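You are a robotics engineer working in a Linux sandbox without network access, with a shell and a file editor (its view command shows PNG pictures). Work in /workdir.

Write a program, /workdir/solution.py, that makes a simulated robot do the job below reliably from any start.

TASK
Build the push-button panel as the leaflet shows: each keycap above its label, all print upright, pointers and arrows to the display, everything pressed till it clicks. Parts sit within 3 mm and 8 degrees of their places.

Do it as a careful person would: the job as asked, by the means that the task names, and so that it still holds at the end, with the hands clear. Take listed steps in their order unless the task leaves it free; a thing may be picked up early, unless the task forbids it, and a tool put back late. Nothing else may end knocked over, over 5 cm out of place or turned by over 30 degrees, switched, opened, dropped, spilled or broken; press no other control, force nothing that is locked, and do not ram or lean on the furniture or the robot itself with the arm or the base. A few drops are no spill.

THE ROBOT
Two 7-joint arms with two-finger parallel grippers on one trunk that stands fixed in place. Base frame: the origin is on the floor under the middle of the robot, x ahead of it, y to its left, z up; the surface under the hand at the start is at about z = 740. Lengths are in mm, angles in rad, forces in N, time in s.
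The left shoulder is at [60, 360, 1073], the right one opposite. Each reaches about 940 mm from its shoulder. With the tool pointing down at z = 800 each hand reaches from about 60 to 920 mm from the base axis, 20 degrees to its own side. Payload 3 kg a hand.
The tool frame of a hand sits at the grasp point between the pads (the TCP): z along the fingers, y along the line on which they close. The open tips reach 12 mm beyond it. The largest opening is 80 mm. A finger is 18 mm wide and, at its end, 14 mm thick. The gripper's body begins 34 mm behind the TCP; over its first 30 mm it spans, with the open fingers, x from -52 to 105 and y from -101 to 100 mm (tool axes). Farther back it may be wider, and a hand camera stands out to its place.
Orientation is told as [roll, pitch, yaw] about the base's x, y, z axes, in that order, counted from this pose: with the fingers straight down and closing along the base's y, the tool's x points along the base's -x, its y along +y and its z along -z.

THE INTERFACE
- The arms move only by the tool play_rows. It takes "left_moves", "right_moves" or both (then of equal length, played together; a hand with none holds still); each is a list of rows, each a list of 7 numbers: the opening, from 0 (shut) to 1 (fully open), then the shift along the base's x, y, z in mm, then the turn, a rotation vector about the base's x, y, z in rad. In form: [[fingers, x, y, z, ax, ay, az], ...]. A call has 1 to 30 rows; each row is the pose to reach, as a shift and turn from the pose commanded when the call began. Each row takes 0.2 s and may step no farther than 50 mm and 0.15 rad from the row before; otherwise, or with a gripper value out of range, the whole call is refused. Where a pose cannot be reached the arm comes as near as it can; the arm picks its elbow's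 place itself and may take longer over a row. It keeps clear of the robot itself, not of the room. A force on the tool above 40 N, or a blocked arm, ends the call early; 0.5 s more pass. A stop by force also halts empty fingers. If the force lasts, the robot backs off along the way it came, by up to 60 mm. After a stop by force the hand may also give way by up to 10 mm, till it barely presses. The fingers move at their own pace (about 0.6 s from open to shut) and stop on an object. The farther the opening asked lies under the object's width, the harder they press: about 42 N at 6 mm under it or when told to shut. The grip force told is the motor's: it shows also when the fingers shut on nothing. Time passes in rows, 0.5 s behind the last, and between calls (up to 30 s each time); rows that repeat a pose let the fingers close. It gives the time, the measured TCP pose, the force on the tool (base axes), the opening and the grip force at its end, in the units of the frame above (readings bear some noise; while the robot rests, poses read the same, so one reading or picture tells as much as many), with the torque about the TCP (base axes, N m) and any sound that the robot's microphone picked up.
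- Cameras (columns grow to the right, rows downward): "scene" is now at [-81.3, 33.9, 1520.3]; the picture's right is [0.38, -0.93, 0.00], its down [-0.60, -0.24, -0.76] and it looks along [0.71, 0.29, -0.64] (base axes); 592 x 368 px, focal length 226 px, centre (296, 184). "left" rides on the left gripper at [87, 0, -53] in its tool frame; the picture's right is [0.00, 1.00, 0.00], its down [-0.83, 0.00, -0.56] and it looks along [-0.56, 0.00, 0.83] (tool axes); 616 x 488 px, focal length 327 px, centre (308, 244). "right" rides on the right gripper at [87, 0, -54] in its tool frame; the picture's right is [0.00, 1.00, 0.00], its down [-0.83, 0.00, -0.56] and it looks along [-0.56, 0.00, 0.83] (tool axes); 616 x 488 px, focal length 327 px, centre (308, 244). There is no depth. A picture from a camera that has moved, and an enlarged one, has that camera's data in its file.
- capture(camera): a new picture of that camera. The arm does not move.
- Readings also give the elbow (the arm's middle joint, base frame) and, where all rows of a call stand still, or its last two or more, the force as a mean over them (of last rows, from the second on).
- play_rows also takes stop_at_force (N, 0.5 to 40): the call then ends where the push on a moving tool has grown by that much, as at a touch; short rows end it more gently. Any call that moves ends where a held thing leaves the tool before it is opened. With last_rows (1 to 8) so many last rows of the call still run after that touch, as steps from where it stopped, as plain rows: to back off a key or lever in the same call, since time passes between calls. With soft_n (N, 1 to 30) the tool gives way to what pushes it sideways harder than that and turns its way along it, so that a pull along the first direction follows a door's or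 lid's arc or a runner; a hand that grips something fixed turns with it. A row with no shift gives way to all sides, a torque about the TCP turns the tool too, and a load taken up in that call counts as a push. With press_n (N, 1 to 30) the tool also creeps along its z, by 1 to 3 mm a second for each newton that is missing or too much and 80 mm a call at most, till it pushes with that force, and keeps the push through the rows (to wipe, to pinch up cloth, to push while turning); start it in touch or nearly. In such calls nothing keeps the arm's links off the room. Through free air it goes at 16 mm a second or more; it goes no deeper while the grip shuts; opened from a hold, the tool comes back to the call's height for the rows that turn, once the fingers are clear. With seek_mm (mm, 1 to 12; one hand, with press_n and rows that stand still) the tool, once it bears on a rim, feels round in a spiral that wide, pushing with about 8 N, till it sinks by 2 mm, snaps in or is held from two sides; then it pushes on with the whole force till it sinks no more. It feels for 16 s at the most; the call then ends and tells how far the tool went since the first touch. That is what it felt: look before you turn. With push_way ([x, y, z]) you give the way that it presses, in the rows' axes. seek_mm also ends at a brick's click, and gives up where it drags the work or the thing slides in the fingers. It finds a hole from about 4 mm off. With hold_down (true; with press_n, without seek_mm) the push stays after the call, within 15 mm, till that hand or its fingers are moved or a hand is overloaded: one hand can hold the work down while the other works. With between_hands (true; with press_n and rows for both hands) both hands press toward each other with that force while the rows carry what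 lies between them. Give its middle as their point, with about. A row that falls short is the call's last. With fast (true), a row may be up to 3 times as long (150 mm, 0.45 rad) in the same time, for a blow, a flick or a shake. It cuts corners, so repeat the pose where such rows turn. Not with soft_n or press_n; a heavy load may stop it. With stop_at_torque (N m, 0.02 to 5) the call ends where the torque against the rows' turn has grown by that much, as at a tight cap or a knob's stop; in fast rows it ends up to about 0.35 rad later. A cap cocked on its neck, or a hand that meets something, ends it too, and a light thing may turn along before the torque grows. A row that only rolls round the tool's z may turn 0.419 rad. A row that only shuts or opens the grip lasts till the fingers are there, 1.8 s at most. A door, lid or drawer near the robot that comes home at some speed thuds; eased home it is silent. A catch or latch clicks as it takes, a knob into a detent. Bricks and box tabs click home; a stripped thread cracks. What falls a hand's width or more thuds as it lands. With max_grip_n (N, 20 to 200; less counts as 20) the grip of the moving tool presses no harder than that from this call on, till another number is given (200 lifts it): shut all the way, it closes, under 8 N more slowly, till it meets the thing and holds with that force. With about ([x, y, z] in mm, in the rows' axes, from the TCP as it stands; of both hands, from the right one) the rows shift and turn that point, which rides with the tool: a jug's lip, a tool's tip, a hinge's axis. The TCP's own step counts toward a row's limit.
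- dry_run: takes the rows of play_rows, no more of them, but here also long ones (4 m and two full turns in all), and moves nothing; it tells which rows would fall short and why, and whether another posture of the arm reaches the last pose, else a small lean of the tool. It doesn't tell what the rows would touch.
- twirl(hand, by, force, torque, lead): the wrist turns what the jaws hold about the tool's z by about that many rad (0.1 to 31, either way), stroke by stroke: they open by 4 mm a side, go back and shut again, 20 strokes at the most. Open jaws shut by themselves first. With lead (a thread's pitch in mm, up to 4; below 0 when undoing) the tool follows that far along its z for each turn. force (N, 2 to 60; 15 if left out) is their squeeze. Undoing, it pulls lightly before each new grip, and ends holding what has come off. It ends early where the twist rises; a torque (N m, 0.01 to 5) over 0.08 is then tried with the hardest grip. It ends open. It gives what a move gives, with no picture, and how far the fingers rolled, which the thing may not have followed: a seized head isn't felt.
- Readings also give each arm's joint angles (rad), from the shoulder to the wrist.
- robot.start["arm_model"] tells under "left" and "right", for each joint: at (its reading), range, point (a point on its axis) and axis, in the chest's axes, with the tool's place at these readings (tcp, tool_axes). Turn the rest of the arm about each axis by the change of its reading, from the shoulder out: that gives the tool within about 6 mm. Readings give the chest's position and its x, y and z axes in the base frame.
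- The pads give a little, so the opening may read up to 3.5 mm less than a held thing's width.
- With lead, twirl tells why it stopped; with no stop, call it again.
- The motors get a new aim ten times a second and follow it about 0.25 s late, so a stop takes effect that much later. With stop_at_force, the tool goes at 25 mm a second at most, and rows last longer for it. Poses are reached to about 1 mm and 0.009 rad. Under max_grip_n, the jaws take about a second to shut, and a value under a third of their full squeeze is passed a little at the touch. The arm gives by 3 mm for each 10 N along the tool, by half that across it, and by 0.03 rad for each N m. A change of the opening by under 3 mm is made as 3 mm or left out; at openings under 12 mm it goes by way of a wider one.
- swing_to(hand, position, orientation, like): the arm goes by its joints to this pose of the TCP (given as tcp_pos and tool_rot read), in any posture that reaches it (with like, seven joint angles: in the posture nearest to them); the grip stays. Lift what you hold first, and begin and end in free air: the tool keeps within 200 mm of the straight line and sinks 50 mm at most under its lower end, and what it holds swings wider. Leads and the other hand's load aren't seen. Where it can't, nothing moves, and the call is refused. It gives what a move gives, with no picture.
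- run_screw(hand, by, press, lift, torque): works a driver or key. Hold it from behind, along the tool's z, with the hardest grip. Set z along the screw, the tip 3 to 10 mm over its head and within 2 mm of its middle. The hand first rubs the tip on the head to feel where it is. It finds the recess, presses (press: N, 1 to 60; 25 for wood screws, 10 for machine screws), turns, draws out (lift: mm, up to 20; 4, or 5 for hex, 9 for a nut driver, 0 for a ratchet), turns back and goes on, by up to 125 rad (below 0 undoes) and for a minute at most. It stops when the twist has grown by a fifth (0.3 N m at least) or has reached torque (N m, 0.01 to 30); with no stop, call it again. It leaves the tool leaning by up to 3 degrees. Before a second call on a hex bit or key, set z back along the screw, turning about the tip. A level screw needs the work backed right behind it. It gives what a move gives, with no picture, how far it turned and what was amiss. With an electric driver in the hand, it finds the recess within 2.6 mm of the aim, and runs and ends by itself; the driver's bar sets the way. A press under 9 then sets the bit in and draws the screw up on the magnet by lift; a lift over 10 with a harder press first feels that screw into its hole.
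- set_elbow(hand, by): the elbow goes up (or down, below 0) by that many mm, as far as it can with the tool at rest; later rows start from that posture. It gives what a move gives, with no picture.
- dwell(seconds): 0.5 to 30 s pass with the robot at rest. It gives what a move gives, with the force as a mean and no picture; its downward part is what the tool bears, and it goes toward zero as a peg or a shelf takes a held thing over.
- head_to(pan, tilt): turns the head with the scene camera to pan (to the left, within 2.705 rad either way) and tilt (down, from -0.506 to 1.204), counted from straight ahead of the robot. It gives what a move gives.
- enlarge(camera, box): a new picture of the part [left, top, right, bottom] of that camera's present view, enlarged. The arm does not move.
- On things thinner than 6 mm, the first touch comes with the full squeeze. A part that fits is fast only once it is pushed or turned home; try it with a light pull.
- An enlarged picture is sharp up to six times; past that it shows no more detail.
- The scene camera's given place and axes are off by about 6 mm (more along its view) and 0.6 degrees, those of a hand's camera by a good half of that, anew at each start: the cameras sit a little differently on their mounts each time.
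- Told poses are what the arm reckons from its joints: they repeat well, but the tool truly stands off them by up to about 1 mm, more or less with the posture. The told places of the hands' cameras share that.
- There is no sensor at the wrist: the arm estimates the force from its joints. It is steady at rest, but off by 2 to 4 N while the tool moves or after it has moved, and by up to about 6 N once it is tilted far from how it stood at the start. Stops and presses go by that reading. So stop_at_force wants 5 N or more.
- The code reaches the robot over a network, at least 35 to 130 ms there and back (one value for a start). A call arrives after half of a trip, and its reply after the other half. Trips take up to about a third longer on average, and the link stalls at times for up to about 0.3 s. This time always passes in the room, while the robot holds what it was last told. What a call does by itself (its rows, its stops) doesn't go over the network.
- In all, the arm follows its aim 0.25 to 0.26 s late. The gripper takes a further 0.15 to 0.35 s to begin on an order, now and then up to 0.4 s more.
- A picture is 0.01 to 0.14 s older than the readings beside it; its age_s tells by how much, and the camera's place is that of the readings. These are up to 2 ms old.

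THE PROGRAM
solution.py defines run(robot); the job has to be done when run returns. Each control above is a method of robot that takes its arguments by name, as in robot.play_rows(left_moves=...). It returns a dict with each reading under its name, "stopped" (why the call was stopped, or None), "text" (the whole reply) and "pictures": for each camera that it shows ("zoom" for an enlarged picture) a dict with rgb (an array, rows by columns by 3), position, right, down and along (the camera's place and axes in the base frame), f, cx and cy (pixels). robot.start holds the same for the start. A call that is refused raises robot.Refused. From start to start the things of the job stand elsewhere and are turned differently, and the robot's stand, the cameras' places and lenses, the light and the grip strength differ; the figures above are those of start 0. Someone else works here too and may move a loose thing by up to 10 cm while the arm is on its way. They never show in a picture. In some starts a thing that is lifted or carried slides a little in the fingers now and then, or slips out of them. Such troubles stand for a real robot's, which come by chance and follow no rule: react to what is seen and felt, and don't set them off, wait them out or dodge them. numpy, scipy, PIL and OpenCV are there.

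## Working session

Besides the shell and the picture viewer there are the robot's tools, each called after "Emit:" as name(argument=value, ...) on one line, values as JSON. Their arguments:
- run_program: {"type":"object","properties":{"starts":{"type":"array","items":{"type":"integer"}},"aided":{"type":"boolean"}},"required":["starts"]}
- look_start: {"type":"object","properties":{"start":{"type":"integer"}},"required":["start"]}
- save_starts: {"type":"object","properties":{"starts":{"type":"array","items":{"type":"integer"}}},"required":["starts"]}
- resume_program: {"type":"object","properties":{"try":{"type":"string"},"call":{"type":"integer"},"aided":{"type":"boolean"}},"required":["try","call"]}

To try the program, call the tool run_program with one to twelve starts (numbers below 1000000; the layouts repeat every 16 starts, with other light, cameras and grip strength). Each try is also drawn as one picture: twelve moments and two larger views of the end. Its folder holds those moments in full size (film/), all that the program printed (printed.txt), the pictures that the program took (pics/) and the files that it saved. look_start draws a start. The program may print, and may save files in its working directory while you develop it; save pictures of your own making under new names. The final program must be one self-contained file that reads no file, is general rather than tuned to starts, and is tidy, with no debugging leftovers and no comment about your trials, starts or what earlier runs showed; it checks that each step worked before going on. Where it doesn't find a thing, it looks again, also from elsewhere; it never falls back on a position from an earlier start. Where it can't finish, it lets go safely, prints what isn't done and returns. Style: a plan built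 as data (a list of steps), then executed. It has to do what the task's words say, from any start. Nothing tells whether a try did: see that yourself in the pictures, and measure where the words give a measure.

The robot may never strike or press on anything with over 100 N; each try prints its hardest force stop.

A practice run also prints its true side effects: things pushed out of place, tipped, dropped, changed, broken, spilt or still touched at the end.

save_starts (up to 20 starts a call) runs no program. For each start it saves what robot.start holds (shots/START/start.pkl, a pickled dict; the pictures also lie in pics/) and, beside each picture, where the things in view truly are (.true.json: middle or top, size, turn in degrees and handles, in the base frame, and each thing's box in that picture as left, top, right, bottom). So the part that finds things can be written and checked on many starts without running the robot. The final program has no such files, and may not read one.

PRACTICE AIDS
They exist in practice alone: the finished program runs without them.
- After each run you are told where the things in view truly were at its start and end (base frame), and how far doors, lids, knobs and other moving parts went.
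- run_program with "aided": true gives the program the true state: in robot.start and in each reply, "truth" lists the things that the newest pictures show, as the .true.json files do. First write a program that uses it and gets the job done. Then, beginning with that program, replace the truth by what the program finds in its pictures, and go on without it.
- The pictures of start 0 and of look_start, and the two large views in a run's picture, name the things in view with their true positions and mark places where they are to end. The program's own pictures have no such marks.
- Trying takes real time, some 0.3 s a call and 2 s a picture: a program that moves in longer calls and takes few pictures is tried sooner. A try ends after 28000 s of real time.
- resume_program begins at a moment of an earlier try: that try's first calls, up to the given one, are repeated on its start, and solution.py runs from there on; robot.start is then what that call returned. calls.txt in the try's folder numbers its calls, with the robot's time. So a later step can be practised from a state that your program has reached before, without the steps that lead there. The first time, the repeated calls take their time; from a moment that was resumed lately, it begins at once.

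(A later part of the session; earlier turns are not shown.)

```bash
cd /workdir/dev/src; cat g_bench.py h_job.py
```

```text
# ---------------------------------------------------------------- the bench and the ways to move on it

CLUTTER_HEIGHT = 25.0   # taken for whatever lies on the table and is not a part
RELEASES = (6, 4, 2.4)  # by how much the fingers may open to leave a part on the panel


def filled(low, high, step):
    """Points that fill a box."""
    return grid(*(np.linspace(a, b, 2 + int((b - a) / step)) for a, b in zip(low, high))).reshape(-1, 3)


def finger_points(opening):
    """Points on the undersides of both fingers."""
    finger = np.r_[filled((-9, 0, -TIP), (9, 14, -TIP), 4), filled((-9.5, 0, 0), (9.5, 14, 9), 10),
                   filled((-11, 21, 18), (11, 21, 18), 5), filled((-12, 28, 27), (12, 28, 27), 5)]
    finger = np.unique(finger, axis=0) + (0, opening / 2, 0)
    return np.r_[finger, finger * (1, -1, 1)]


def body_points(arm):
    """Points on the gripper's body, its camera and the wrist."""
    shell = [trace(oblong(*half), z, 10)[0] for half, z in
             [((14, 92), 34), ((20, 103), 46), ((32, 103), 100), ((48, 95, 48), 120), ((50, 50, 50), 200)]]
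    sensor = filled((29, -18, 43), (53, 18, 88), 12)
    camera = apply(arm.mount, filled((-16, -16, -32), (16, 16, 3), 16))
    return np.concatenate([*shell, sensor, camera])


class Bench:
    """What is known of the work place: the panel, the leaflets, the parts and what else lies on the table."""

    def __init__(self, panel):
        self.panel, self.parts, self.leaflets = panel, [], {}
        self.plane = apply(panel, grid(MAP_X, MAP_Y, [5 - PLATE_HEIGHT])[:, :, 0])
        self.clutter = np.zeros(self.plane.shape[:2], np.uint8)
        self.clutter_gap = np.full(self.clutter.shape, 1e3)
        self.table = panel[2, 3] - PLATE_HEIGHT

    def fixed_bodies(self):
        """The panel and the leaflets, as the corners of convex bodies."""
        slabs = [apply(self.panel, grid((-a - 3, a + 3), (-b - 3, b + 3), (-PLATE_HEIGHT, top + 1)).reshape(-1, 3))
                 for _, _, a, b, top in SLABS + [(0, 0, 62, 104, 8)]]
        depth, height = LEAFLET_LENGTH * np.sin(LEAFLET_LEAN), LEAFLET_LENGTH * np.cos(LEAFLET_LEAN)
        wedge = [(x, sign * (LEAFLET_WIDTH / 2 + 8), z) for x, z in [(-4, 0), (depth - 4, height), (depth + 40, 0)]
                 for sign in (1, -1)]
        return slabs + [apply(leaflet, wedge) for leaflet in self.leaflets.values()]

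    def note_clutter(self, seen, rough):
        """Notes what a picture shows on the table besides the parts and their shadows."""
        self.clutter[seen] = cv2.morphologyEx(rough, cv2.MORPH_OPEN, np.ones((4, 4)))[seen]
        for part in self.parts:
            cells = (apply(inv(self.panel), part.corners(13.0))[:, :2] - (MAP_X[0], MAP_Y[0])) / CELL
            cv2.fillConvexPoly(self.clutter, cv2.convexHull(np.int32(cells[:, ::-1])), 0)
        self.clutter_gap = cv2.distanceTransform(1 - self.clutter, cv2.DIST_L2, 3).clip(0, 99) * CELL

    def boxes(self, without):
        """What stands on the table, as rows of x, y, yaw, half x, half y, corner radius and top."""
        rows = [(*apply(self.panel, (x, y, 0))[:2], heading(self.panel), a, b, 0, self.panel[2, 3] + top)
                for x, y, a, b, top in SLABS + FITTINGS]
        for part in self.parts:
            if part is not without:
                rows.append((*part.middle[:2], heading(part.pose), *part.shape.size[:2] / 2, part.shape.corner,
                             part.corners()[:, 2].max()))
        return np.array(rows)

    def clearance(self, points, boxes):
        """The least room that the points have sideways; a millimetre or two over a thing counts as room too."""
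        def room(side, over):
            return np.maximum(side, 5 * over - 2).min(initial=99)

        gaps = [room(-99, points[:, 2] - self.table)]
        for leaflet in self.leaflets.values():
            x, y, z = apply(inv(leaflet), points).T
            front = z * np.sin(LEAFLET_LEAN) - x * np.cos(LEAFLET_LEAN)
            gaps.append(np.maximum(front - 3, np.abs(y) - LEAFLET_WIDTH / 2 - 9).min())
        low = points[points[:, 2] < boxes[:, 6].max() + 5]
        if len(low):
            cells = np.rint((apply(inv(self.panel), low)[:, :2] - (MAP_X[0], MAP_Y[0])) / CELL).astype(int)
            cells = np.clip(cells, 0, np.array(self.clutter.shape) - 1)
            gaps.append(max(0.7, room(self.clutter_gap[tuple(cells.T)], low[:, 2] - self.table - CLUTTER_HEIGHT)))
            span = norm(boxes[:, 3:5], axis=1)[:, None] + 30
            boxes = boxes[((boxes[:, :2] > low[:, :2].min(0) - span) & (boxes[:, :2] < low[:, :2].max(0) + span)).all(1)]
            local = ((low[:, None, :2] - boxes[:, :2]) @ (1, 1j)) * np.exp(-1j * boxes[:, 2])
            out = np.abs([local.real, local.imag]) - (boxes[:, 3:5] - boxes[:, 5:6]).T[:, None]
            side = np.hypot(*np.maximum(out, 0)) + np.minimum(out.max(0), 0) - boxes[:, 5]
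            gaps.append(room(side, low[:, None, 2] - boxes[:, 6]))
        return min(gaps)

    def route(self, arm, goal):
        """Poses that take the hand up, over and down to the goal, clear of everything; None if there are none."""
        points = np.r_[finger_points(max(arm.width, arm.opening)), body_points(arm)]
        if arm.load:
            points = np.r_[points, apply(inv(arm.pose), arm.load.corners(1.0))]
        boxes = self.boxes(arm.load)
        for level, back in sorted(itertools.product((32, 45, 60, 80, 120), (0, 50, 100, 170)), key=sum):
            tops = [moved(end, UP * max(0, self.table + level - apply(end, points)[:, 2].min())) for end in (arm.aim, goal)]
            drawn = [moved(top, (-np.clip(top[0, 3] - 420, 0, back), 0, 0)) for top in tops]
            corners = [tops[0], *drawn, tops[1]]
            checks = [pose for a, b in zip(corners, corners[1:]) for pose in arm.line(a, b, 15)]
            if all(arm.stretch(pose) < STRETCH + 3 for pose in checks) and all(
                    self.clearance(apply(pose, points) - 4 * UP, boxes) > min(6, 1 + 0.1 * self.detour(pose, tops))
                    for pose in checks):
                poses = []
                for a, b in zip([arm.aim] + corners, corners + [goal]):
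                    if not np.allclose(a, b):
                        poses += poses[-1:] + arm.line(a, b)
                return poses or [goal]
        return None

    @staticmethod
    def detour(pose, ends):
        """How far the hand has moved from the nearer of the ends."""
        return min(norm(shift) + 100 * norm(turn) for shift, turn in (between(end, pose) for end in ends))


@dataclass
class Transfer:
    """One way to take a part somewhere: grip is the hand's pose in the part's frame, goal the part's new pose."""
    arm: Arm
    grip: np.ndarray
    width: float
    play: float
    cost: float
    goal: np.ndarray = None
    release: float = 0.0
    final: bool = False


def grips(part, square_only):
    """Ways to hold a standing part, as (hand's pose in its frame, width, cost)."""
    shape = part.shape
    turns = [(k * pi / 12, 0.0) for k in range(24)] if shape.round else [(k * pi / 2, 0.0) for k in range(4)]
    if not shape.round and not square_only:
        diagonal = np.arctan2(shape.size[0], shape.size[1])
        turns += [(sign * diagonal + half, 6.0) for sign in (1, -1) for half in (0, pi)]
    for yaw, cost in turns:
        width = 2 * ((shape.size[:2] / 2 - shape.corner) @ np.abs([np.sin(yaw), np.cos(yaw)]) + shape.corner)
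        for pitch in (0, 0.15, -0.15, 0.3, -0.3, 0.45, -0.45, 0.6, 0.75):
            if width < 75 and not (square_only and abs(pitch) > 0.31):
                height = 1.6 + TIP * np.cos(pitch) + 9 * abs(np.sin(pitch))
                yield frame((0, 0, height), yaw, pitch), width, cost + 12 * abs(pitch) - 2 * pitch + width / 25


def hand_fit(bench, arm, hand, width, plays, boxes):
    """The best (cost, extra opening) with which the hand can stand at a pose round a part; None if it cannot."""
    if not arm.reaches(hand) or not arm.reaches(moved(hand, 40 * UP)):
        return None
    body = bench.clearance(apply(hand, np.r_[body_points(arm), finger_points(width)]), boxes)
    options = []
    for play in plays if body > 0.5 else ():
        play = min(play, 80 - width)
        room = min(body, bench.clearance(apply(hand, finger_points(width + play)), boxes))
        if room > 0.5:
            options.append((8 / min(room + 1, 6) + 8 / play + max(0, arm.stretch(hand) - STRETCH + 15) / 6, play))
    return min(options, default=None)


def pickups(bench, arms, part, square_only):
    """The ways to pick a part up where it lies, the best first."""
    boxes, found = bench.boxes(part), []
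    for arm, (grip, width, cost) in itertools.product(arms, grips(part, square_only)):
        fit = hand_fit(bench, arm, part.pose @ grip, width, (12, 8, 5), boxes)
        if fit:
            found.append(Transfer(arm, grip, width, fit[1], cost + fit[0]))
    return sorted(found, key=lambda transfer: transfer.cost)


def best_transfer(bench, part, options, goals, plays):
    """The cheapest of the pickups that can also leave the part at one of the goals."""
    boxes, best = bench.boxes(part), None
    for option in options:
        if best and option.cost + 2 > best.cost:
            break
        for goal in goals:
            fit = hand_fit(bench, option.arm, goal @ option.grip, option.width, plays, boxes)
            if fit:
                turn = abs(option.arm.twist(goal @ option.grip) - option.arm.twist(part.pose @ option.grip))
                cost = option.cost + fit[0] + 0.2 * turn
                if not best or cost < best.cost:
                    best = replace(option, cost=cost, goal=goal, release=fit[1])
    return best


def free_spots(bench, part):
    """Places on the table in front of the panel where the part can be laid down, the roomiest first."""
    boxes = bench.boxes(part)
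    spots = [apply(bench.panel, (x, y, -PLATE_HEIGHT)) for x in range(-150, -290, -25) for y in range(-200, 260, 25)]
    ring = np.concatenate([trace(oblong(r, r, r), 2, 8)[0] for r in (10, 25, 40)])

    def merit(spot):
        return min(bench.clearance(spot + ring, boxes), 15) - 0.03 * norm(spot[:2] - (520, 0))

    return sorted(spots, key=lambda spot: -merit(spot))[:6]


def plan_transfer(bench, arms, part, seats):
    """How to take the part to one of its seats, or else to a spot from where that can be done; or None."""
    direct = best_transfer(bench, part, pickups(bench, arms, part, True), seats, RELEASES)
    if direct and direct.cost < 17:
        return replace(direct, final=True)
    options = pickups(bench, arms, part, False)
    for spot in free_spots(bench, part) if options else ():
        goals = [frame(spot, k * pi / 4) for k in range(8)]
        while relay := best_transfer(bench, part, options, goals, (10,)):
            here, part.pose = part.pose, relay.goal
            onward = best_transfer(bench, part, pickups(bench, arms, part, True), seats, RELEASES)
            part.pose = here
            if onward:
                better = not direct or max(onward.cost, relay.cost) < direct.cost - 3
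                return relay if better else replace(direct, final=True)
            goals = [goal for goal in goals if goal is not relay.goal]
    return direct and replace(direct, final=True)


# ---------------------------------------------------------------- the job

class Mishap(Exception):
    """Something did not go as meant; the step is tried again from what can be seen."""


@dataclass(frozen=True)
class Step:
    """Fit the named part at a place of the panel. Its underside passes the height mouth and ends at depth."""
    part: str
    place: tuple
    mouth: float
    depth: float
    clicks: bool = True
    turns: int = 1

    def seats(self, panel):
        """The poses in which the part is rightly fitted."""
        return [panel @ frame((*self.place, self.depth), 2 * pi * k / self.turns) for k in range(self.turns)]


def make_plan(stems):
    """The leaflet's steps in their order; stems tells which key stem bears which label."""
    return [
        Step("display", HEADER, 5, 0),
        Step("bezel", HEADER, 11.5, 0, turns=2),
        Step("blue ring", DIALS["TIME"], 8, 0, clicks=False),
        Step("orange ring", DIALS["POWER"], 8, 0, clicks=False),
        Step("knob", DIALS["TIME"], 17, 8.5),
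        Step("knob", DIALS["POWER"], 17, 8.5),
        Step("spring", PEG, 7, 0, clicks=False, turns=24),
        Step("OPEN", PEG, 12.5, 0.4),
        *(Step(text, stems[text], 8, 3.2) for text in "1 2 3 4 5 6 7 8 9 STOP 0 START".split()),
    ]


# Views of the panel that fix a camera's mount: the hand's yaw toward the other arm, its pitch, the distance.
MOUNT_VIEWS = [(0, 0.1, 220), (1.55, 0, 150), (-1.2, 0, 150), (0, -0.3, 170), (0, 0, 150), (3, 0, 150), (3, 0.55, 160),
               (1.55, 0.5, 160)]
LABEL_GROUPS = [(-27, 61), (24, -61), (-46, -61)]
SURVEY_SPOTS = [(-60, 90), (-60, 370), (-340, 370), (-340, 90)]


class Job:
    def __init__(self, robot):
        self.robot = robot
        self.arms = [Arm(robot, side) for side in ("left", "right")]
        self.bench = self.stems = self.labelled = None
        self.fitted = {}

    # ---- getting about

    def travel(self, arm, goal):
        for other in self.arms:
            if other is not arm:
                self.park(other)
        self.follow(arm, goal)

    def follow(self, arm, goal):
        poses = self.bench.route(arm, goal)
        if poses is None:
            raise Mishap("no clear way")
        reply = arm.play(poses)
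        if not arm.arrived:
            raise Mishap(reply["stopped"] or "the arm fell short")

    def park(self, arm):
        home = frame((400, arm.hand * 480, self.bench.table + 240))
        if norm(arm.pose[:3, 3] - home[:3, 3]) > 20:
            self.follow(arm, home)

    # ---- getting to know the bench

    def locate_panel(self):
        """A first pose of the panel, from the pictures at the start or else from a look round with the head."""
        pictures = list(self.robot.start["pictures"].values())
        for pan in (0.0, 0.4, -0.4, None):
            fits = [find_panel(View(picture, camera_pose(picture)), frame((680, 0, 760)), 240, 0.13, 0)
                    for picture in pictures]
            pose, share = max(fits, key=lambda fit: fit[1])
            if share > 0.55:
                return frame((*pose[:2, 3], 760), heading(pose))
            if pan is not None:
                self.robot.head_to(pan=pan, tilt=0.8)
                pictures = [self.robot.capture(camera="scene")["pictures"]["scene"]]
        raise Mishap("the panel was not found")

    def sight_labels(self, arm, guess, rough):
        """The panel's exact pose as this camera sees it now, or None."""
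        panel, share = find_panel(arm.look(), guess, *((45, 0.045, 16) if rough else (16, 0, 8)))
        if share < 0.4:
            return None
        views = [arm.look(apply(panel, (*group, 0)), 42) for group in LABEL_GROUPS]
        if self.stems is None:
            keypad = arm.look(apply(panel, (-11, -61, 0)), 70)
            self.stems = read_labels(keypad, refine([keypad], BARE_PANEL, panel)[0])
            if self.stems is None:
                return None
            labels = {text: (x - LABEL_BELOW_STEM, y) for text, (x, y) in self.stems.items()}
            labels.update({text: (x - LABEL_BELOW_DIAL, y) for text, (x, y) in DIALS.items()})
            self.labelled = labelled_panel(labels)
        panel, share = refine(views, self.labelled, panel, FREE, reaches=(1.5, 1, 0.6, 0.4, 0.3, 0.3))
        return panel if share > 0.55 else None

    def calibrate(self, arm):
        """Finds where the hand's camera truly sits; gives the panel's pose by this arm's readings."""
        panel, sightings = self.bench.panel, []
        for yaw, pitch, distance in MOUNT_VIEWS:
            point = apply(panel, (-15, 15 * arm.hand - 10, 0))
            goal = arm.drawn_in(arm.viewpoint(point, distance, -arm.hand * yaw, pitch, 0.5))
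            try:
                self.travel(arm, goal)
            except Mishap:
                continue
            seen = self.sight_labels(arm, panel, len(sightings) < 2)
            if seen is not None:
                camera = arm.pose @ arm.mount
                sightings.append((camera @ inv(arm.error), inv(camera) @ seen))
                error, panel, scatter = fit_camera(sightings, self.bench.panel)
                arm.set_camera(error)
        if len(sightings) < 4 or scatter > 1.5:
            raise Mishap(f"the {arm.side} camera could not be set by the panel")
        return panel

    def scan(self, arm):
        """Takes a picture from where the hand is and notes the parts and other things that it shows on the table."""
        bench, view = self.bench, arm.look()
        for place in LEAFLET_PLACES:
            near = bench.panel @ frame((*place, -PLATE_HEIGHT))
            ends = apply(near, grid([0, 30], [-LEAFLET_WIDTH / 2, LEAFLET_WIDTH / 2], [0]))
            if place not in bench.leaflets and view.shows(ends, 40).all(0).any() and norm(near[0, 3] - view.eye[0]) < 300:
                pose, share = find_leaflet(view, near)
                if share > 0.6:
                    bench.leaflets[place] = pose
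        view.hide(bench.fixed_bodies())
        seen, rough = rough_patches(view, bench.plane)
        for outline in cv2.findContours(rough, cv2.RETR_EXTERNAL, cv2.CHAIN_APPROX_SIMPLE)[0]:
            cv2.fillPoly(rough, [outline], 1)
        tried = np.zeros_like(rough)
        tried[:, (MAP_Y < -500) | (MAP_Y > 570)] = 1
        while True:
            view.masks = []
            view.hide([part.corners(3.0) for part in bench.parts])
            rough = cv2.morphologyEx(rough & view.shows(bench.plane), cv2.MORPH_OPEN, np.ones((3, 3)))
            outlines = cv2.findContours(rough & (1 - tried), cv2.RETR_EXTERNAL, cv2.CHAIN_APPROX_NONE)[0]
            outlines = [outline for outline in outlines if cv2.contourArea(outline) * CELL ** 2 > 25]
            if not outlines:
                break
            cells = outlines[0][:, 0]
            cells = cells[norm(cells - cells[0], axis=1) * CELL < 95]
            (column, row), radius = cv2.minEnclosingCircle(cells)
            near, radius = bench.plane[int(row), int(column)], radius * CELL
            close = arm.look(near, max(radius + 14, 30))
            close.hide([part.corners(1.0) for part in bench.parts])
            part = identify(close, near - 5 * UP, max(10, radius * 0.8))
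            if part and all(norm(part.middle - other.middle) > 10 for other in bench.parts):
                bench.parts.append(part)
            else:
                cv2.circle(tried, (int(column), int(row)), int(radius / CELL) + 2, 1, -1)
        bench.note_clutter(seen, rough)

    def survey(self, arm):
        for x, y in SURVEY_SPOTS:
            eye = apply(self.bench.panel, (x, y * arm.hand, 280))
            self.travel(arm, arm.drawn_in(frame(eye - arm.mount[:3, 3])))
            self.scan(arm)

    def prepare(self):
        self.bench = Bench(self.locate_panel())
        left, right = self.arms
        self.bench = Bench(self.calibrate(left))
        self.survey(left)
        right.set_world(self.bench.panel @ inv(self.calibrate(right)))
        self.survey(right)
```

```bash
cd /workdir/dev; cat src/i_work.py; cat hook.py e8.py e10.py; cat t12.py lib.py; cat brief.sh full.sh
```

```text
    # ---- looking closely

    def close_view(self, arm, point, radius, subject=None):
        """An enlarged picture round a point, leaving out what the parts before it cover."""
        view = arm.look(point, radius)
        limit = norm((point - view.eye)[:2]) if subject else np.inf
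        view.hide([part.corners(1.0) for part in self.bench.parts
                   if part is not subject and norm((part.middle - view.eye)[:2]) < limit])
        return view

    def sight(self, arm, part):
        """Looks at a loose part and notes how it stands now; forgets it if it is gone."""
        view = self.close_view(arm, part.middle, part.shape.radius + 8, part)
        family = [names for names in FAMILIES if part.name in names]
        found = identify(view, (*part.middle[:2], self.bench.table), 9, family)
        if not found:
            self.bench.parts.remove(part)
            raise Mishap(f"the {part.name} is no longer there")
        part.name, part.pose = found.name, found.pose

    def check_hold(self, arm):
        """Finds how the part sits in the fingers."""
        part = arm.load
        view = arm.look(part.middle, part.shape.radius + 6)
        pose, share = refine([view], part.shape, part.pose, (3, 1, 0.3, 0.005, 0.01, 0.05), arm.pose[:3, :3])
        if sureness(view, part.shape, pose, share) < 0:
            raise Mishap(f"the {part.name} sits badly in the fingers")
        part.pose, arm.hold = pose, inv(arm.pose) @ pose

    def panel_here(self, arm, step):
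        """The panel's pose as the camera sees it from here."""
        panel = self.bench.panel
        view = self.close_view(arm, apply(panel, (*step.place, 0)), 62)
        pose, share = refine([view], self.labelled, panel, (1, 1, 0.3, 0.002, 0.002, 0.004), reaches=(1.2, 0.7, 0.4, 0.3))
        return pose if share > 0.4 else panel

    # ---- handling a part

    def pick(self, part, transfer):
        """Takes the part up; False if a close look shows it otherwise than planned for."""
        arm, name, planned = transfer.arm, part.name, part.pose
        arm.opening = transfer.width + transfer.play
        hand = part.pose @ transfer.grip
        self.travel(arm, moved(hand, (28 + 90 * max(0, hand[2, 0])) * UP))
        self.sight(arm, part)
        shift, turn = between(planned, part.pose)
        if part.shape.round:
            transfer.grip, turn = frame(yaw=-turn[2] * (name == "spring")) @ transfer.grip, turn * (name != "spring")
        if part.name != name or norm(shift) > 2.5 or norm(turn) > 0.08:
            return False
        hand = part.pose @ transfer.grip
        arm.move(moved(hand, (part.shape.size[2] + 3) * UP))
        arm.lower(hand, 3.0)
        if norm(between(arm.pose, hand)[0]) > 2.2:
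            raise Mishap(f"the fingers met something at the {name}")
        arm.open(transfer.width - 7)
        if abs(arm.width + 1 - transfer.width) > 2.5:
            raise Mishap(f"the fingers missed the {name}")
        hold = inv(arm.pose) @ part.pose
        hold[1, 3] = 0
        arm.load, arm.hold = part, hold
        return True

    def let_go(self, arm, play):
        arm.load = None
        arm.open(arm.width + 1 + play)
        arm.rise(28)

    def lay_down(self, arm, goal):
        """Stands the held part on the table."""
        self.travel(arm, moved(goal, 20 * UP) @ inv(arm.hold))
        arm.move(moved(goal, 4 * UP) @ inv(arm.hold))
        arm.lower(moved(goal, -1.5 * UP) @ inv(arm.hold), 1.5)
        arm.ease()
        self.let_go(arm, 10)

    def insert(self, step, transfer):
        """Brings the held part to its place and presses it home; gives the seat as it was seen."""
        arm, seat = transfer.arm, transfer.goal

        def hand_at(height):
            return moved(seat, (height - step.depth) * UP) @ inv(arm.hold)

        self.travel(arm, hand_at(30))
        self.check_hold(arm)
        arm.move(hand_at(step.mouth + 10))
        seat = self.panel_here(arm, step) @ inv(self.bench.panel) @ seat
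        self.check_hold(arm)
        arm.clicked = False
        for offset in [(0, 0), (0, 0), (0.7, 0), (-0.7, 0), (0, 0.7), (0, -0.7)]:
            arm.move(moved(hand_at(step.mouth + 2), (*offset, 0)))
            for _ in range(3):
                before = arm.load.pose[2, 3]
                arm.lower(moved(hand_at(step.depth - 1), (*offset, 0)))
                if arm.load.pose[2, 3] < seat[2, 3] + 2.5 or arm.load.pose[2, 3] > before - 0.3:
                    break
            if arm.load.pose[2, 3] < seat[2, 3] + 2.5:
                break
            arm.move(hand_at(step.mouth + 4))
            self.check_hold(arm)
        arm.push(33 if step.clicks else 6)
        self.let_go(arm, transfer.release)
        return seat

    def inspect(self, arm, part, seat):
        """How far a released part stands from its seat."""
        view = self.close_view(arm, apply(seat, part.shape.middle), part.shape.radius + 8, part)
        part.pose, share = refine([view], part.shape, part.pose, (3, 3, 3, 0.02, 0.02, 0.1))
        return (*between(seat, part.pose), sureness(view, part.shape, part.pose, share))

    def choose(self, step):
        """The loose part for a step."""
        twin = {"6": "9", "9": "6"}.get(step.part)
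        loose = [part for part in self.bench.parts if not part.seated]
        for part in loose:
            if part.name == step.part:
                return part
        for part in loose:
            if part.name == twin:
                part.name, part.pose = step.part, part.pose @ frame(yaw=pi)
                return part
        for arm in self.arms:
            self.survey(arm)
            if any(part.name in (step.part, twin) and not part.seated for part in self.bench.parts):
                return self.choose(step)
        raise Mishap(f"the {step.part} was not found")

    def attempt(self, step):
        part = self.choose(step)
        transfer = plan_transfer(self.bench, self.arms, part, step.seats(self.bench.panel))
        if transfer is None:
            raise Mishap(f"no way to take the {step.part}")
        if not self.pick(part, transfer):
            return
        if not transfer.final:
            self.lay_down(transfer.arm, transfer.goal)
            return
        seat = self.insert(step, transfer)
        self.inspect(transfer.arm, part, seat)
        part.pose, part.seated, self.fitted[step] = transfer.goal, True, part

    def recover(self):
        for arm in self.arms:
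            if arm.load and arm.width > arm.opening + 3:
                self.lay_down(arm, frame(free_spots(self.bench, arm.load)[0], heading(arm.load.pose)))
            elif arm.load:
                self.bench.parts.remove(arm.load)
                arm.load = None
            elif arm.pose[2, 3] < self.bench.table + 40:
                arm.open(max(arm.width + 4, arm.opening))
                arm.rise(28)

    def carry_out(self, step):
        for _ in range(8):
            try:
                self.attempt(step)
            except Mishap:
                self.recover()
            if step in self.fitted:
                return
        raise Mishap(f"the {step.part} could not be fitted")
import pickle, sys as _sys, time as _time
LOG = []
def note(*a):
    with open('notes.txt', 'a') as f: print(*a, file=f)
np.set_printoptions(precision=2, suppress=True, linewidth=200)
def extra(r):
    return ' | '.join(l for l in r['text'].split('\n') if not l.startswith(('stop','left_','right_','chest','head','time','left joints','right joints')))
_View = View.__init__
def _init(self, picture, pose):
    _View(self, picture, pose); self.picture = picture
View.__init__ = _init
_look = Arm.look
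def _look2(arm, *a):
    v = _look(arm, *a); fr = _sys._getframe(1)
    while fr.f_code.co_name.startswith(('<', 'close_view')): fr = fr.f_back
    LOG.append(dict(tag=fr.f_code.co_name, pic={k: x for k, x in v.picture.items() if k != 'rgb'}, n=len(LOG), side=arm.side, pose=arm.pose.copy(), mount=arm.mount.copy(), width=arm.width, args=a, to_world=arm.to_world, step=STATE.get('step')))
    return v
Arm.look = _look2
STATE = {}
def _trace(name, show, owner=None):
    f = getattr(owner, name) if owner else globals()[name]
    def g(*a, **k):
        try: r = f(*a, **k)
        except Exception as e:
            note('  !', name, repr(e)); raise
        t = show(r, *a, **k)
        if t is not None: note(name, *t)
        return r
    setattr(owner, name, g) if owner else globals().__setitem__(name, g)
_trace('fit_camera', lambda r, s, p: (len(s), r[0][:3, 3], r[1][:3, 3], round(heading(r[1]) * 1000, 1), round(r[2], 2)) if len(s) > 6 else None)
_trace('sight_labels', lambda r, *a: LOG[-1].update(seen=r) or (('none',) if r is None else None), Job)
_trace('follow', lambda *a, **k: None, Job)
def save(job, **k):
    b = job.bench
    pickle.dump(dict(log=LOG, panel=b.panel, stems=job.stems, leaflets=b.leaflets, clutter=b.clutter, parts=[(p.name, p.pose) for p in b.parts], moves=MOVES, mounts={a.side: a.mount for a in job.arms}, to_world=job.arms[1].to_world, start={k: v for k, v in job.robot.start.items()}, **k), open('log.pkl', 'wb'))
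def _wrap_robot(robot):
    f = robot.play_rows
    class R:
        def __getattr__(s, k): return getattr(robot, k)
        def play_rows(s, **k):
            r = f(**k); STATE['reply'] = r; return r
    return R()
_play = Arm.play
MOVES = []
def _play2(arm, poses, *a, **k):
    r = _play(arm, poses, *a, **k); fr = _sys._getframe(1); tag = fr.f_code.co_name + '<' + fr.f_back.f_code.co_name
    MOVES.append(dict(tag=tag, step=STATE.get('step'), side=arm.side, goal=poses[-1], pose=arm.pose, force=arm.force, width=arm.width, t=r['time'], text=extra(r), stopped=r['stopped']))
    if STATE.get('step'):
        sh, tu = between(poses[-1], arm.pose)
        note(f"    {r['time']:.1f} {arm.side[0]} {tag:18s}", arm.pose[:3, 3], 'err', sh, (tu * 1000).round(), 'F', arm.force.round(1), 'w', arm.width, extra(r)[:200], (r['stopped'] or '')[:90].replace('the force on the tool ',''))
    return r
Arm.play = _play2
def _p(T): return f"{T[:3, 3]} {np.degrees(Rotation.from_matrix(T[:3, :3]).as_euler('xyz')).round(1)}"
_trace('plan_transfer', lambda t, b, a, p, s: (p.name, _p(p.pose), t and (t.arm.side, _p(t.grip), t.play, t.release, round(t.cost, 1), t.final)))
_trace('sight', lambda r, j, a, p: LOG[-1].update(part=(p.name, p.pose)) or (p.name, _p(p.pose)), Job)
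_trace('check_hold', lambda r, j, a: LOG[-1].update(part=(a.load.name, a.load.pose)) or (_p(a.hold),), Job)
_trace('pick', lambda r, j, p, t: (r, r and _p(t.arm.hold)), Job)
_trace('panel_here', lambda r, j, a, s: LOG[-1].update(seen=r, parts=[(p.name, p.pose) for p in j.bench.parts]) or (apply(r, (*s.place, 0)) - apply(j.bench.panel, (*s.place, 0)), (between(j.bench.panel, r)[1] * 1000).round(1)), Job)
_trace('inspect', lambda r, j, a, p, s: LOG[-1].update(part=(p.name, p.pose), seat=s) or (r[0], np.degrees(r[1]).round(1), round(r[2], 2), 'CLICK' if a.clicked else 'silent'), Job)
_trace('attempt', lambda *a: None, Job)
_carry = Job.carry_out
def _carry2(job, step):
    STATE['step'] = step.part; note('==', step.part, round(_time.process_time())); _carry(job, step)
Job.carry_out = _carry2
def run(robot):
    job = Job(robot); first = None
    try:
        job.prepare(); first = [(p.name, p.pose) for p in job.bench.parts]; note(len(first), 'parts')
        for step in make_plan(job.stems):
            job.carry_out(step)
    except Mishap as e:
        print('not done', e)
    finally:
        save(job, first=first)
_insert = Job.insert
TRIED = set()
def _trials(self, step, transfer):
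    kind = 'key' if step.part in CAP_PRINTS else step.part.split()[-1]
    if kind in TRIED: return _insert(self, step, transfer)
    TRIED.add(kind); arm, seat = transfer.arm, transfer.goal
    def hand_at(height, off=(0, 0)): return moved(seat, (*off, height - step.depth)) @ inv(arm.hold)
    self.travel(arm, hand_at(30)); self.check_hold(arm)
    for k, r in enumerate([0, 0.8, 0.8, 1.4, 1.4, 2, 2]):
        for how in ('wiggle', 'seek'):
            off = r * np.array([np.cos(2.3 * k), np.sin(2.3 * k)])
            arm.move(hand_at(step.mouth + 10)); seat = self.panel_here(arm, step) @ inv(self.bench.panel) @ transfer.goal; self.check_hold(arm)
            h = lambda: round(arm.load.pose[2, 3] - seat[2, 3] + step.depth, 1)
            arm.move(hand_at(step.mouth + 2.5, off)); arm.lower(hand_at(step.depth + 1.5, off)); h0 = h(); t0 = MOVES[-1]['t']; text = ''
            if h0 > step.depth + 2.5:
                if how == 'seek':
                    rep = arm.play([arm.aim] * 2, give=30, press_n=7, seek_mm=3); text = rep['text'].split('\n')[-1][-200:] + str(rep['stopped']); arm.aim = arm.to_world @ arm.reading if rep['stopped'] else arm.aim
                    h1 = h(); lat = arm.load.pose[:2, 3] - seat[:2, 3]
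                    rep = self.robot.play_rows(**{arm.side + '_moves': [[arm.opening / 80, 0, 0, 14, 0, 0, 0]]}); arm.read(rep); arm.aim = arm.to_world @ arm.reading
                else:
                    top = arm.aim
                    for turn in range(3):
                        a = np.arange(1, 7) * pi / 3; rad = 0.7 * turn + 0.7 + a / 9
                        arm.play([moved(top, (q * np.cos(b), q * np.sin(b), -3.5)) for q, b in zip(rad, a)], give=30); text += f' {h()}'
                        if h() < h0 - 2: break
                    h1 = h(); lat = arm.load.pose[:2, 3] - seat[:2, 3]; arm.ease(); arm.rise(5)
                note('TRIAL', kind, how, off, 'touch', h0, 'after', h1, lat, round(MOVES[-1]['t'] - t0, 1), text)
            else:
                note('TRIAL', kind, how, off, 'straight in', h0, arm.load.pose[:2, 3] - seat[:2, 3]); arm.rise(10)
    return _insert(self, step, transfer)
Job.insert = _trials
def run(robot):
    job = Job(robot); first = None
    try:
        job.prepare(); first = [(p.name, p.pose) for p in job.bench.parts]; note(len(first), 'parts')
        for step in make_plan(job.stems)[:9]:
            job.carry_out(step)
    except Mishap as e:
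        print('not done', e)
    finally:
        save(job, first=first)
from lib import *
D=load(sys.argv[1]); ims=[]; sel=sys.argv[2].split(',') if len(sys.argv)>2 else None; size=int(sys.argv[3]) if len(sys.argv)>3 else 300
for l in D['log']:
    if l['step'] and l['tag'] in ('sight','check_hold','inspect') and (not sel or l['step'] in sel):
        v=lview(l)
        if 'part' in l:
            n,p=l['part']; s=SHAPES[n]; q,sh=refine([v],s,p,reaches=(.3,)); ims.append(draw(v,s,p,size,f"{l['n']} {l['tag']} {n} {sh:.2f} {print_match(v,s,[p])[0] if s.ink else 0:.2f}"))
        else:
            im=l['pic']['rgb'][::-1,64:-64][:,::-1]; im=cv2.resize(im,(size,size),interpolation=cv2.INTER_AREA); cv2.putText(im,f"{l['n']} {l['tag']} fail",(3,13),0,.45,(255,255,0),1); ims.append(im)
sheet(ims[:int(sys.argv[4]) if len(sys.argv)>4 else 20],n=1500//size)
import sys,pickle,json,glob,time
sys.path.insert(0,'/workdir/dev')
import build
open('/tmp/_sol.py','w').write(build.source())
exec(compile(build.source(),'/tmp/_sol.py','exec'))
np.set_printoptions(precision=2,suppress=True,linewidth=200)
def sheet(ims,name='/workdir/pics/a.png',n=6):
    ims=list(ims)
    while len(ims)%n: ims.append(ims[0]*0)
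    cv2.imwrite(name,np.vstack([np.hstack(ims[i:i+n]) for i in range(0,len(ims),n)])[:,:,::-1])
def draw(view,shape,pose,size=240,text='',zoom=1.25):
    X,_,_=shape.outline(apply(inv(pose),view.eye)); X=apply(pose,X); uv=view.pixels(X); c=(uv.max(0)+uv.min(0))/2; h=np.abs(uv-c).max()*zoom; k=size/2/h
    im=cv2.warpAffine(view.rgb,np.array([[k,0,size/2-k*c[0]],[0,k,size/2-k*c[1]]]),(size,size),flags=cv2.INTER_CUBIC); im=np.uint8(np.clip(np.clip(im/255,0,1)**.75*255,0,255))
    for p in ((uv-c)*k+size/2)[view.shows(X)]: cv2.circle(im,tuple(int(a*8) for a in p),6,(255,0,255),-1,cv2.LINE_AA,3)
    im=np.ascontiguousarray(im[::-1,::-1]); cv2.putText(im,text,(3,13),0,.45,(255,255,0),1); return im
def flat(view,pose,z,hx,hy,res):
    P=apply(pose,grid(np.arange(hx,-hx,-res)-res/2,np.arange(hy,-hy,-res)-res/2,[z])[:,:,0]); return np.uint8(np.clip(view.colours(view.pixels(P)),0,255))
class Lazy(dict):
    def __missing__(s,k):
        assert k=='rgb'; return cv2.imread(s['file'])[:,:,::-1]
def load(run):
    d=sorted(glob.glob(f'/workdir/runs/{run}*'))[0]
    D=pickle.load(open(d+'/log.pkl','rb')); D['dir']=d
    files=[f for f in sorted(glob.glob(d+'/pics/*.png'),key=lambda f:int(f.split('/')[-1].split('_')[0])) if not f.split('/')[-1].startswith('000_') and 'scene' not in f]
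    if len(files)!=len(D['log']): print('pictures',len(files),'log',len(D['log']))
    for l,f in zip(D['log'],files): l['pic']=Lazy(l['pic'],file=f)
    return D
def lview(l,mount=None):
    v=View(l['pic'],l['pose']@(l['mount'] if mount is None else mount))
    v.hide([apply(l['pose'],c) for sg in (1,-1) for c in finger_corners(l['width']-1,sg)],lambda p,t=inv(l['pose']):apply(t,p)[...,0]>-10)
    return v
def truth(start):
    T={}
    for f in glob.glob(f'/workdir/shots/{start%16}/pics/*.true.json'):
        for t in json.load(open(f))['things']: T[(t['name'],*t['centre'])]=t
    return list(T.values())
#!/bin/bash
grep -v "^    " /workdir/runs/$1/notes.txt | grep -v "^  ! \(pick\|attempt\|insert\)" | sed 's/np.float64//; s/  */ /g; s/\[ /[/g' | cut -c1-170
#!/bin/bash
awk -v n="$2" -v k="${3:-1}" '/^== /{on=0; if ($0 ~ "^== " n " ") {c++; if (c==k) on=1}} on' /workdir/runs/$1/notes.txt | sed 's/np.float64//; s/  */ /g; s/\[ /[/g; s/(left hand)//; s/(right hand)//; s/: changed by as much.*//' | cut -c1-170
```

```bash
cd /workdir/dev; python t12.py 015_start2 OPEN 250 24; ./full.sh 015_start2 OPEN | head -70
```

```text
== OPEN 46
plan_transfer OPEN [602.73 420.19 740.61] [-0. 0. -73.3] ('left', '[0. 0. 13.6] [0. 0. 0.]', 12, 6, (7.4), True)
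 847.5 l follow<g [602.59 420.06 783.04] err [-0.14 -0.13 0.84] [1. 2. 4.] F [-0.2 0.5 0. ] w 63.7 
 ! sight Mishap('the OPEN is no longer there')
 ! pick Mishap('the OPEN is no longer there')
 ! attempt Mishap('the OPEN is no longer there')
 850.6 l follow<g [740.95 142.61 987.32] err [-0.35 -0.05 -0.07] [2. 2. 9.] F [0.7 -0.3 0.8] w 63.7 
 853.5 l follow<g [742.23 423.35 988.18] err [-0.29 0.7 0.79] [-4. -0. 2.] F [0.6 -0.8 1.1] w 63.7 
 857.1 l follow<g [462.84 424.41 987.8 ] err [0.32 0.55 0.41] [-2. -0. 3.] F [0.8 -0.3 1.4] w 63.7 
 862.7 l follow<g [461.83 145.23 987.79] err [0.53 1.37 0.4 ] [-2. -0. 3.] F [0.2 0. 0. ] w 63.7 
plan_transfer OPEN [602.73 420.42 740.61] [-0. 0. -73.3] ('left', '[0. 0. 13.6] [0. 0. 0.]', 12, 6, (9.3), True)
 873.3 l follow<g [602.43 420.85 782.79] err [-0.3 0.43 0.58] [0. 5. 5.] F [1.5 1. 1.3] w 63.7 
 ! sight Mishap('the OPEN is no longer there')
 ! pick Mishap('the OPEN is no longer there')
 ! attempt Mishap('the OPEN is no longer there')
 877.2 l follow<g [741.36 143.21 988.14] err [0.05 0.55 0.75] [-0. -2. -2.] F [0.9 -0.3 -0.2] w 63.7 
 880.2 l follow<g [741.97 423.64 987.82] err [-0.55 0.99 0.43] [-4. -2. 3.] F [1.2 -0.2 1.1] w 63.7 
 883.6 l follow<g [462.55 424.65 987.78] err [0.03 0.79 0.39] [0. -1. 5.] F [1.4 1.4 0.8] w 63.7 
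 888.3 l follow<g [462.82 143.3 987.64] err [1.52 -0.57 0.25] [3. 0. 7.] F [0.6 -0.8 -0.2] w 63.7 
plan_transfer OPEN [602.61 420.35 740.61] [-0. 0. -73.3] ('left', '[0. 0. 13.6] [0. 0. 0.]', 12, 6, (7.4), True)
 897.8 l follow<g [602.63 421.55 782.56] err [0.02 1.2 0.35] [0. 5. 5.] F [0.4 -0.1 1.2] w 63.7 
 ! sight Mishap('the OPEN is no longer there')
 ! pick Mishap('the OPEN is no longer there')
 ! attempt Mishap('the OPEN is no longer there')
 901.7 l follow<g [740.79 143.94 987.8 ] err [-0.51 1.28 0.41] [0. 0. 2.] F [1.4 -0.2 1.2] w 63.7 
 906.8 l follow<g [742.46 423.37 988.03] err [-0.06 0.72 0.64] [0. 0. 2.] F [0.3 -0.6 0. ] w 63.7 
 910.0 l follow<g [463.48 423.06 987.66] err [0.96 -0.81 0.27] [0. 0. 2.] F [0.5 0.5 0.5] w 63.7 
 915.3 l follow<g [461.76 145.76 987.54] err [0.46 1.89 0.15] [0. 0. 2.] F [0.3 -1.1 0.5] w 63.7 
plan_transfer OPEN [602.75 420.45 740.61] [-0. 0. -73.3] ('left', '[0. 0. 13.6] [0. 0. 0.]', 12, 6, (8.1), True)
 925.3 l follow<g [602.86 421.06 782.74] err [0.11 0.61 0.53] [1. 2. 5.] F [-0.1 0.7 1.8] w 63.7 
 ! sight Mishap('the OPEN is no longer there')
 ! pick Mishap('the OPEN is no longer there')
 ! attempt Mishap('the OPEN is no longer there')
 928.4 l follow<g [740.91 142.9 986.96] err [-0.39 0.24 -0.43] [2. 2. 4.] F [0.1 -0.5 0.5] w 63.7 
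 933.9 l follow<g [742.32 422.29 988.77] err [-0.2 -0.36 1.38] [-6. 2. 2.] F [1.2 0.8 0.3] w 63.7 
 937.1 l follow<g [462.62 424.22 988.07] err [0.1 0.36 0.68] [-2. 2. 4.] F [0. 0.2 -0.5] w 63.7 
 941.7 l follow<g [461.71 144.14 987.56] err [0.4 0.27 0.17] [-2. 2. 4.] F [-0.8 0.9 2. ] w 63.7 
plan_transfer OPEN [603.66 420.31 740.61] [-0. -0. -73.2] ('left', '[0. 0. 13.6] [0. 0. 0.]', 12, 6, (7.4), True)
 951.0 l follow<g [603.61 421.23 782.76] err [-0.05 0.91 0.55] [-1. -0. 5.] F [0.7 -0.6 1. ] w 63.7 
 ! sight Mishap('the OPEN is no longer there')
 ! pick Mishap('the OPEN is no longer there')
 ! attempt Mishap('the OPEN is no longer there')
 954.1 l follow<g [740.82 143.7 986.61] err [-0.48 1.04 -0.78] [-2. 2. 9.] F [0.9 -0.1 0.7] w 63.7 
 958.1 l follow<g [742.16 420.88 988.24] err [-0.36 -1.78 0.85] [-5. -0. 3.] F [0.4 0.4 1.1] w 63.7 
 961.0 l follow<g [463.78 423.3 987.57] err [1.26 -0.57 0.18] [-4. 2. 3.] F [0.1 0.7 0.9] w 63.7 
 965.5 l follow<g [461.41 145.84 988.26] err [0.1 1.97 0.87] [-4. -0. 3.] F [1.5 0.4 0.2] w 63.7 
plan_transfer OPEN [603.67 420.16 740.61] [-0. -0. -73.2] ('left', '[0. 0. 13.6] [0. 0. 0.]', 12, 6, (7.4), True)
 976.6 l follow<g [603.29 420.14 782.52] err [-0.38 -0.02 0.32] [5. 4. 5.] F [0. -0.2 0. ] w 63.7 
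 ! sight Mishap('the OPEN is no longer there')
 ! pick Mishap('the OPEN is no longer there')
 ! attempt Mishap('the OPEN is no longer there')
 979.7 l follow<g [741.01 142.45 987.87] err [-0.3 -0.2 0.48] [5. 3. 5.] F [0.8 0.7 1. ] w 63.7 
 983.8 l follow<g [742.64 422.93 988.34] err [0.12 0.28 0.95] [-2. 1. 0.] F [0.9 -0.6 0.1] w 63.7 
 987.5 l follow<g [461.65 423.97 987.96] err [-0.87 0.11 0.57] [-2. -0. -0.] F [1.1 0.1 1. ] w 63.7 
 992.2 l follow<g [462.23 145.47 988.13] err [0.93 1.6 0.74] [-2. 1. 1.] F [0.3 -0.1 0. ] w 63.7 
plan_transfer OPEN [603.86 420.34 740.61] [-0. -0. -73.2] ('left', '[0. 0. 13.6] [0. 0. 0.]', 12, 6, (7.4), True)
 1001.5 l follow<g [604.04 420.83 782.54] err [0.18 0.49 0.34] [-1. -2. 7.] F [0.1 0.5 -1. ] w 63.7 
 ! sight Mishap('the OPEN is no longer there')
 ! pick Mishap('the OPEN is no longer there')
 ! attempt Mishap('the OPEN is no longer there')
 1004.6 l follow<g [740.18 142.96 988.3 ] err [-1.13 0.3 0.91] [-4. 5. 10.] F [0.5 -0.1 -0.2] w 63.7 
 1008.8 l follow<g [741.76 422.7 987.62] err [-0.76 0.05 0.23] [-7. 4. 3.] F [1. -0.9 1.3] w 63.7 
 1011.5 l follow<g [461.89 423.67 987.87] err [-0.63 -0.19 0.48] [-4. -0. 5.] F [0.5 -0.5 0.6] w 63.7 
 1016.2 l follow<g [462.25 145.48 988.41] err [0.95 1.61 1.02] [-5. 4. 5.] F [0. 0.4 1.5] w 63.7 
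plan_transfer OPEN [603.76 420.86 740.61] [-0. -0. -73.1] ('left', '[0. 0. 13.6] [0. 0. 0.]', 12, 6, (7.4), True)
 1026.6 l follow<g [603.68 421.22 782.15] err [-0.08 0.36 -0.06] [-3. 4. 5.] F [0.4 1.5 1. ] w 63.7 
sight OPEN [602.9 420.16 740.61] [-0. 0. -73.]
 1027.5 l move<pick [602.6 419.04 774.55] err [-0.45 -0.3 1.14] [-3. 4. 1.] F [0.9 -0.3 0.8] w 63.7 
 1029.5 l move<lower [602.8 419.14 754.85] err [-0.25 -0.2 0.94] [-3. 4. 1.] F [0.5 0.5 1.8] w 63.7 
 1030.8 l open<pick [602.9 419.24 754.85] err [-0.15 -0.1 0.94] [-3. 4. 1.] F [0.7 0.5 1.7] w 49.6 
```

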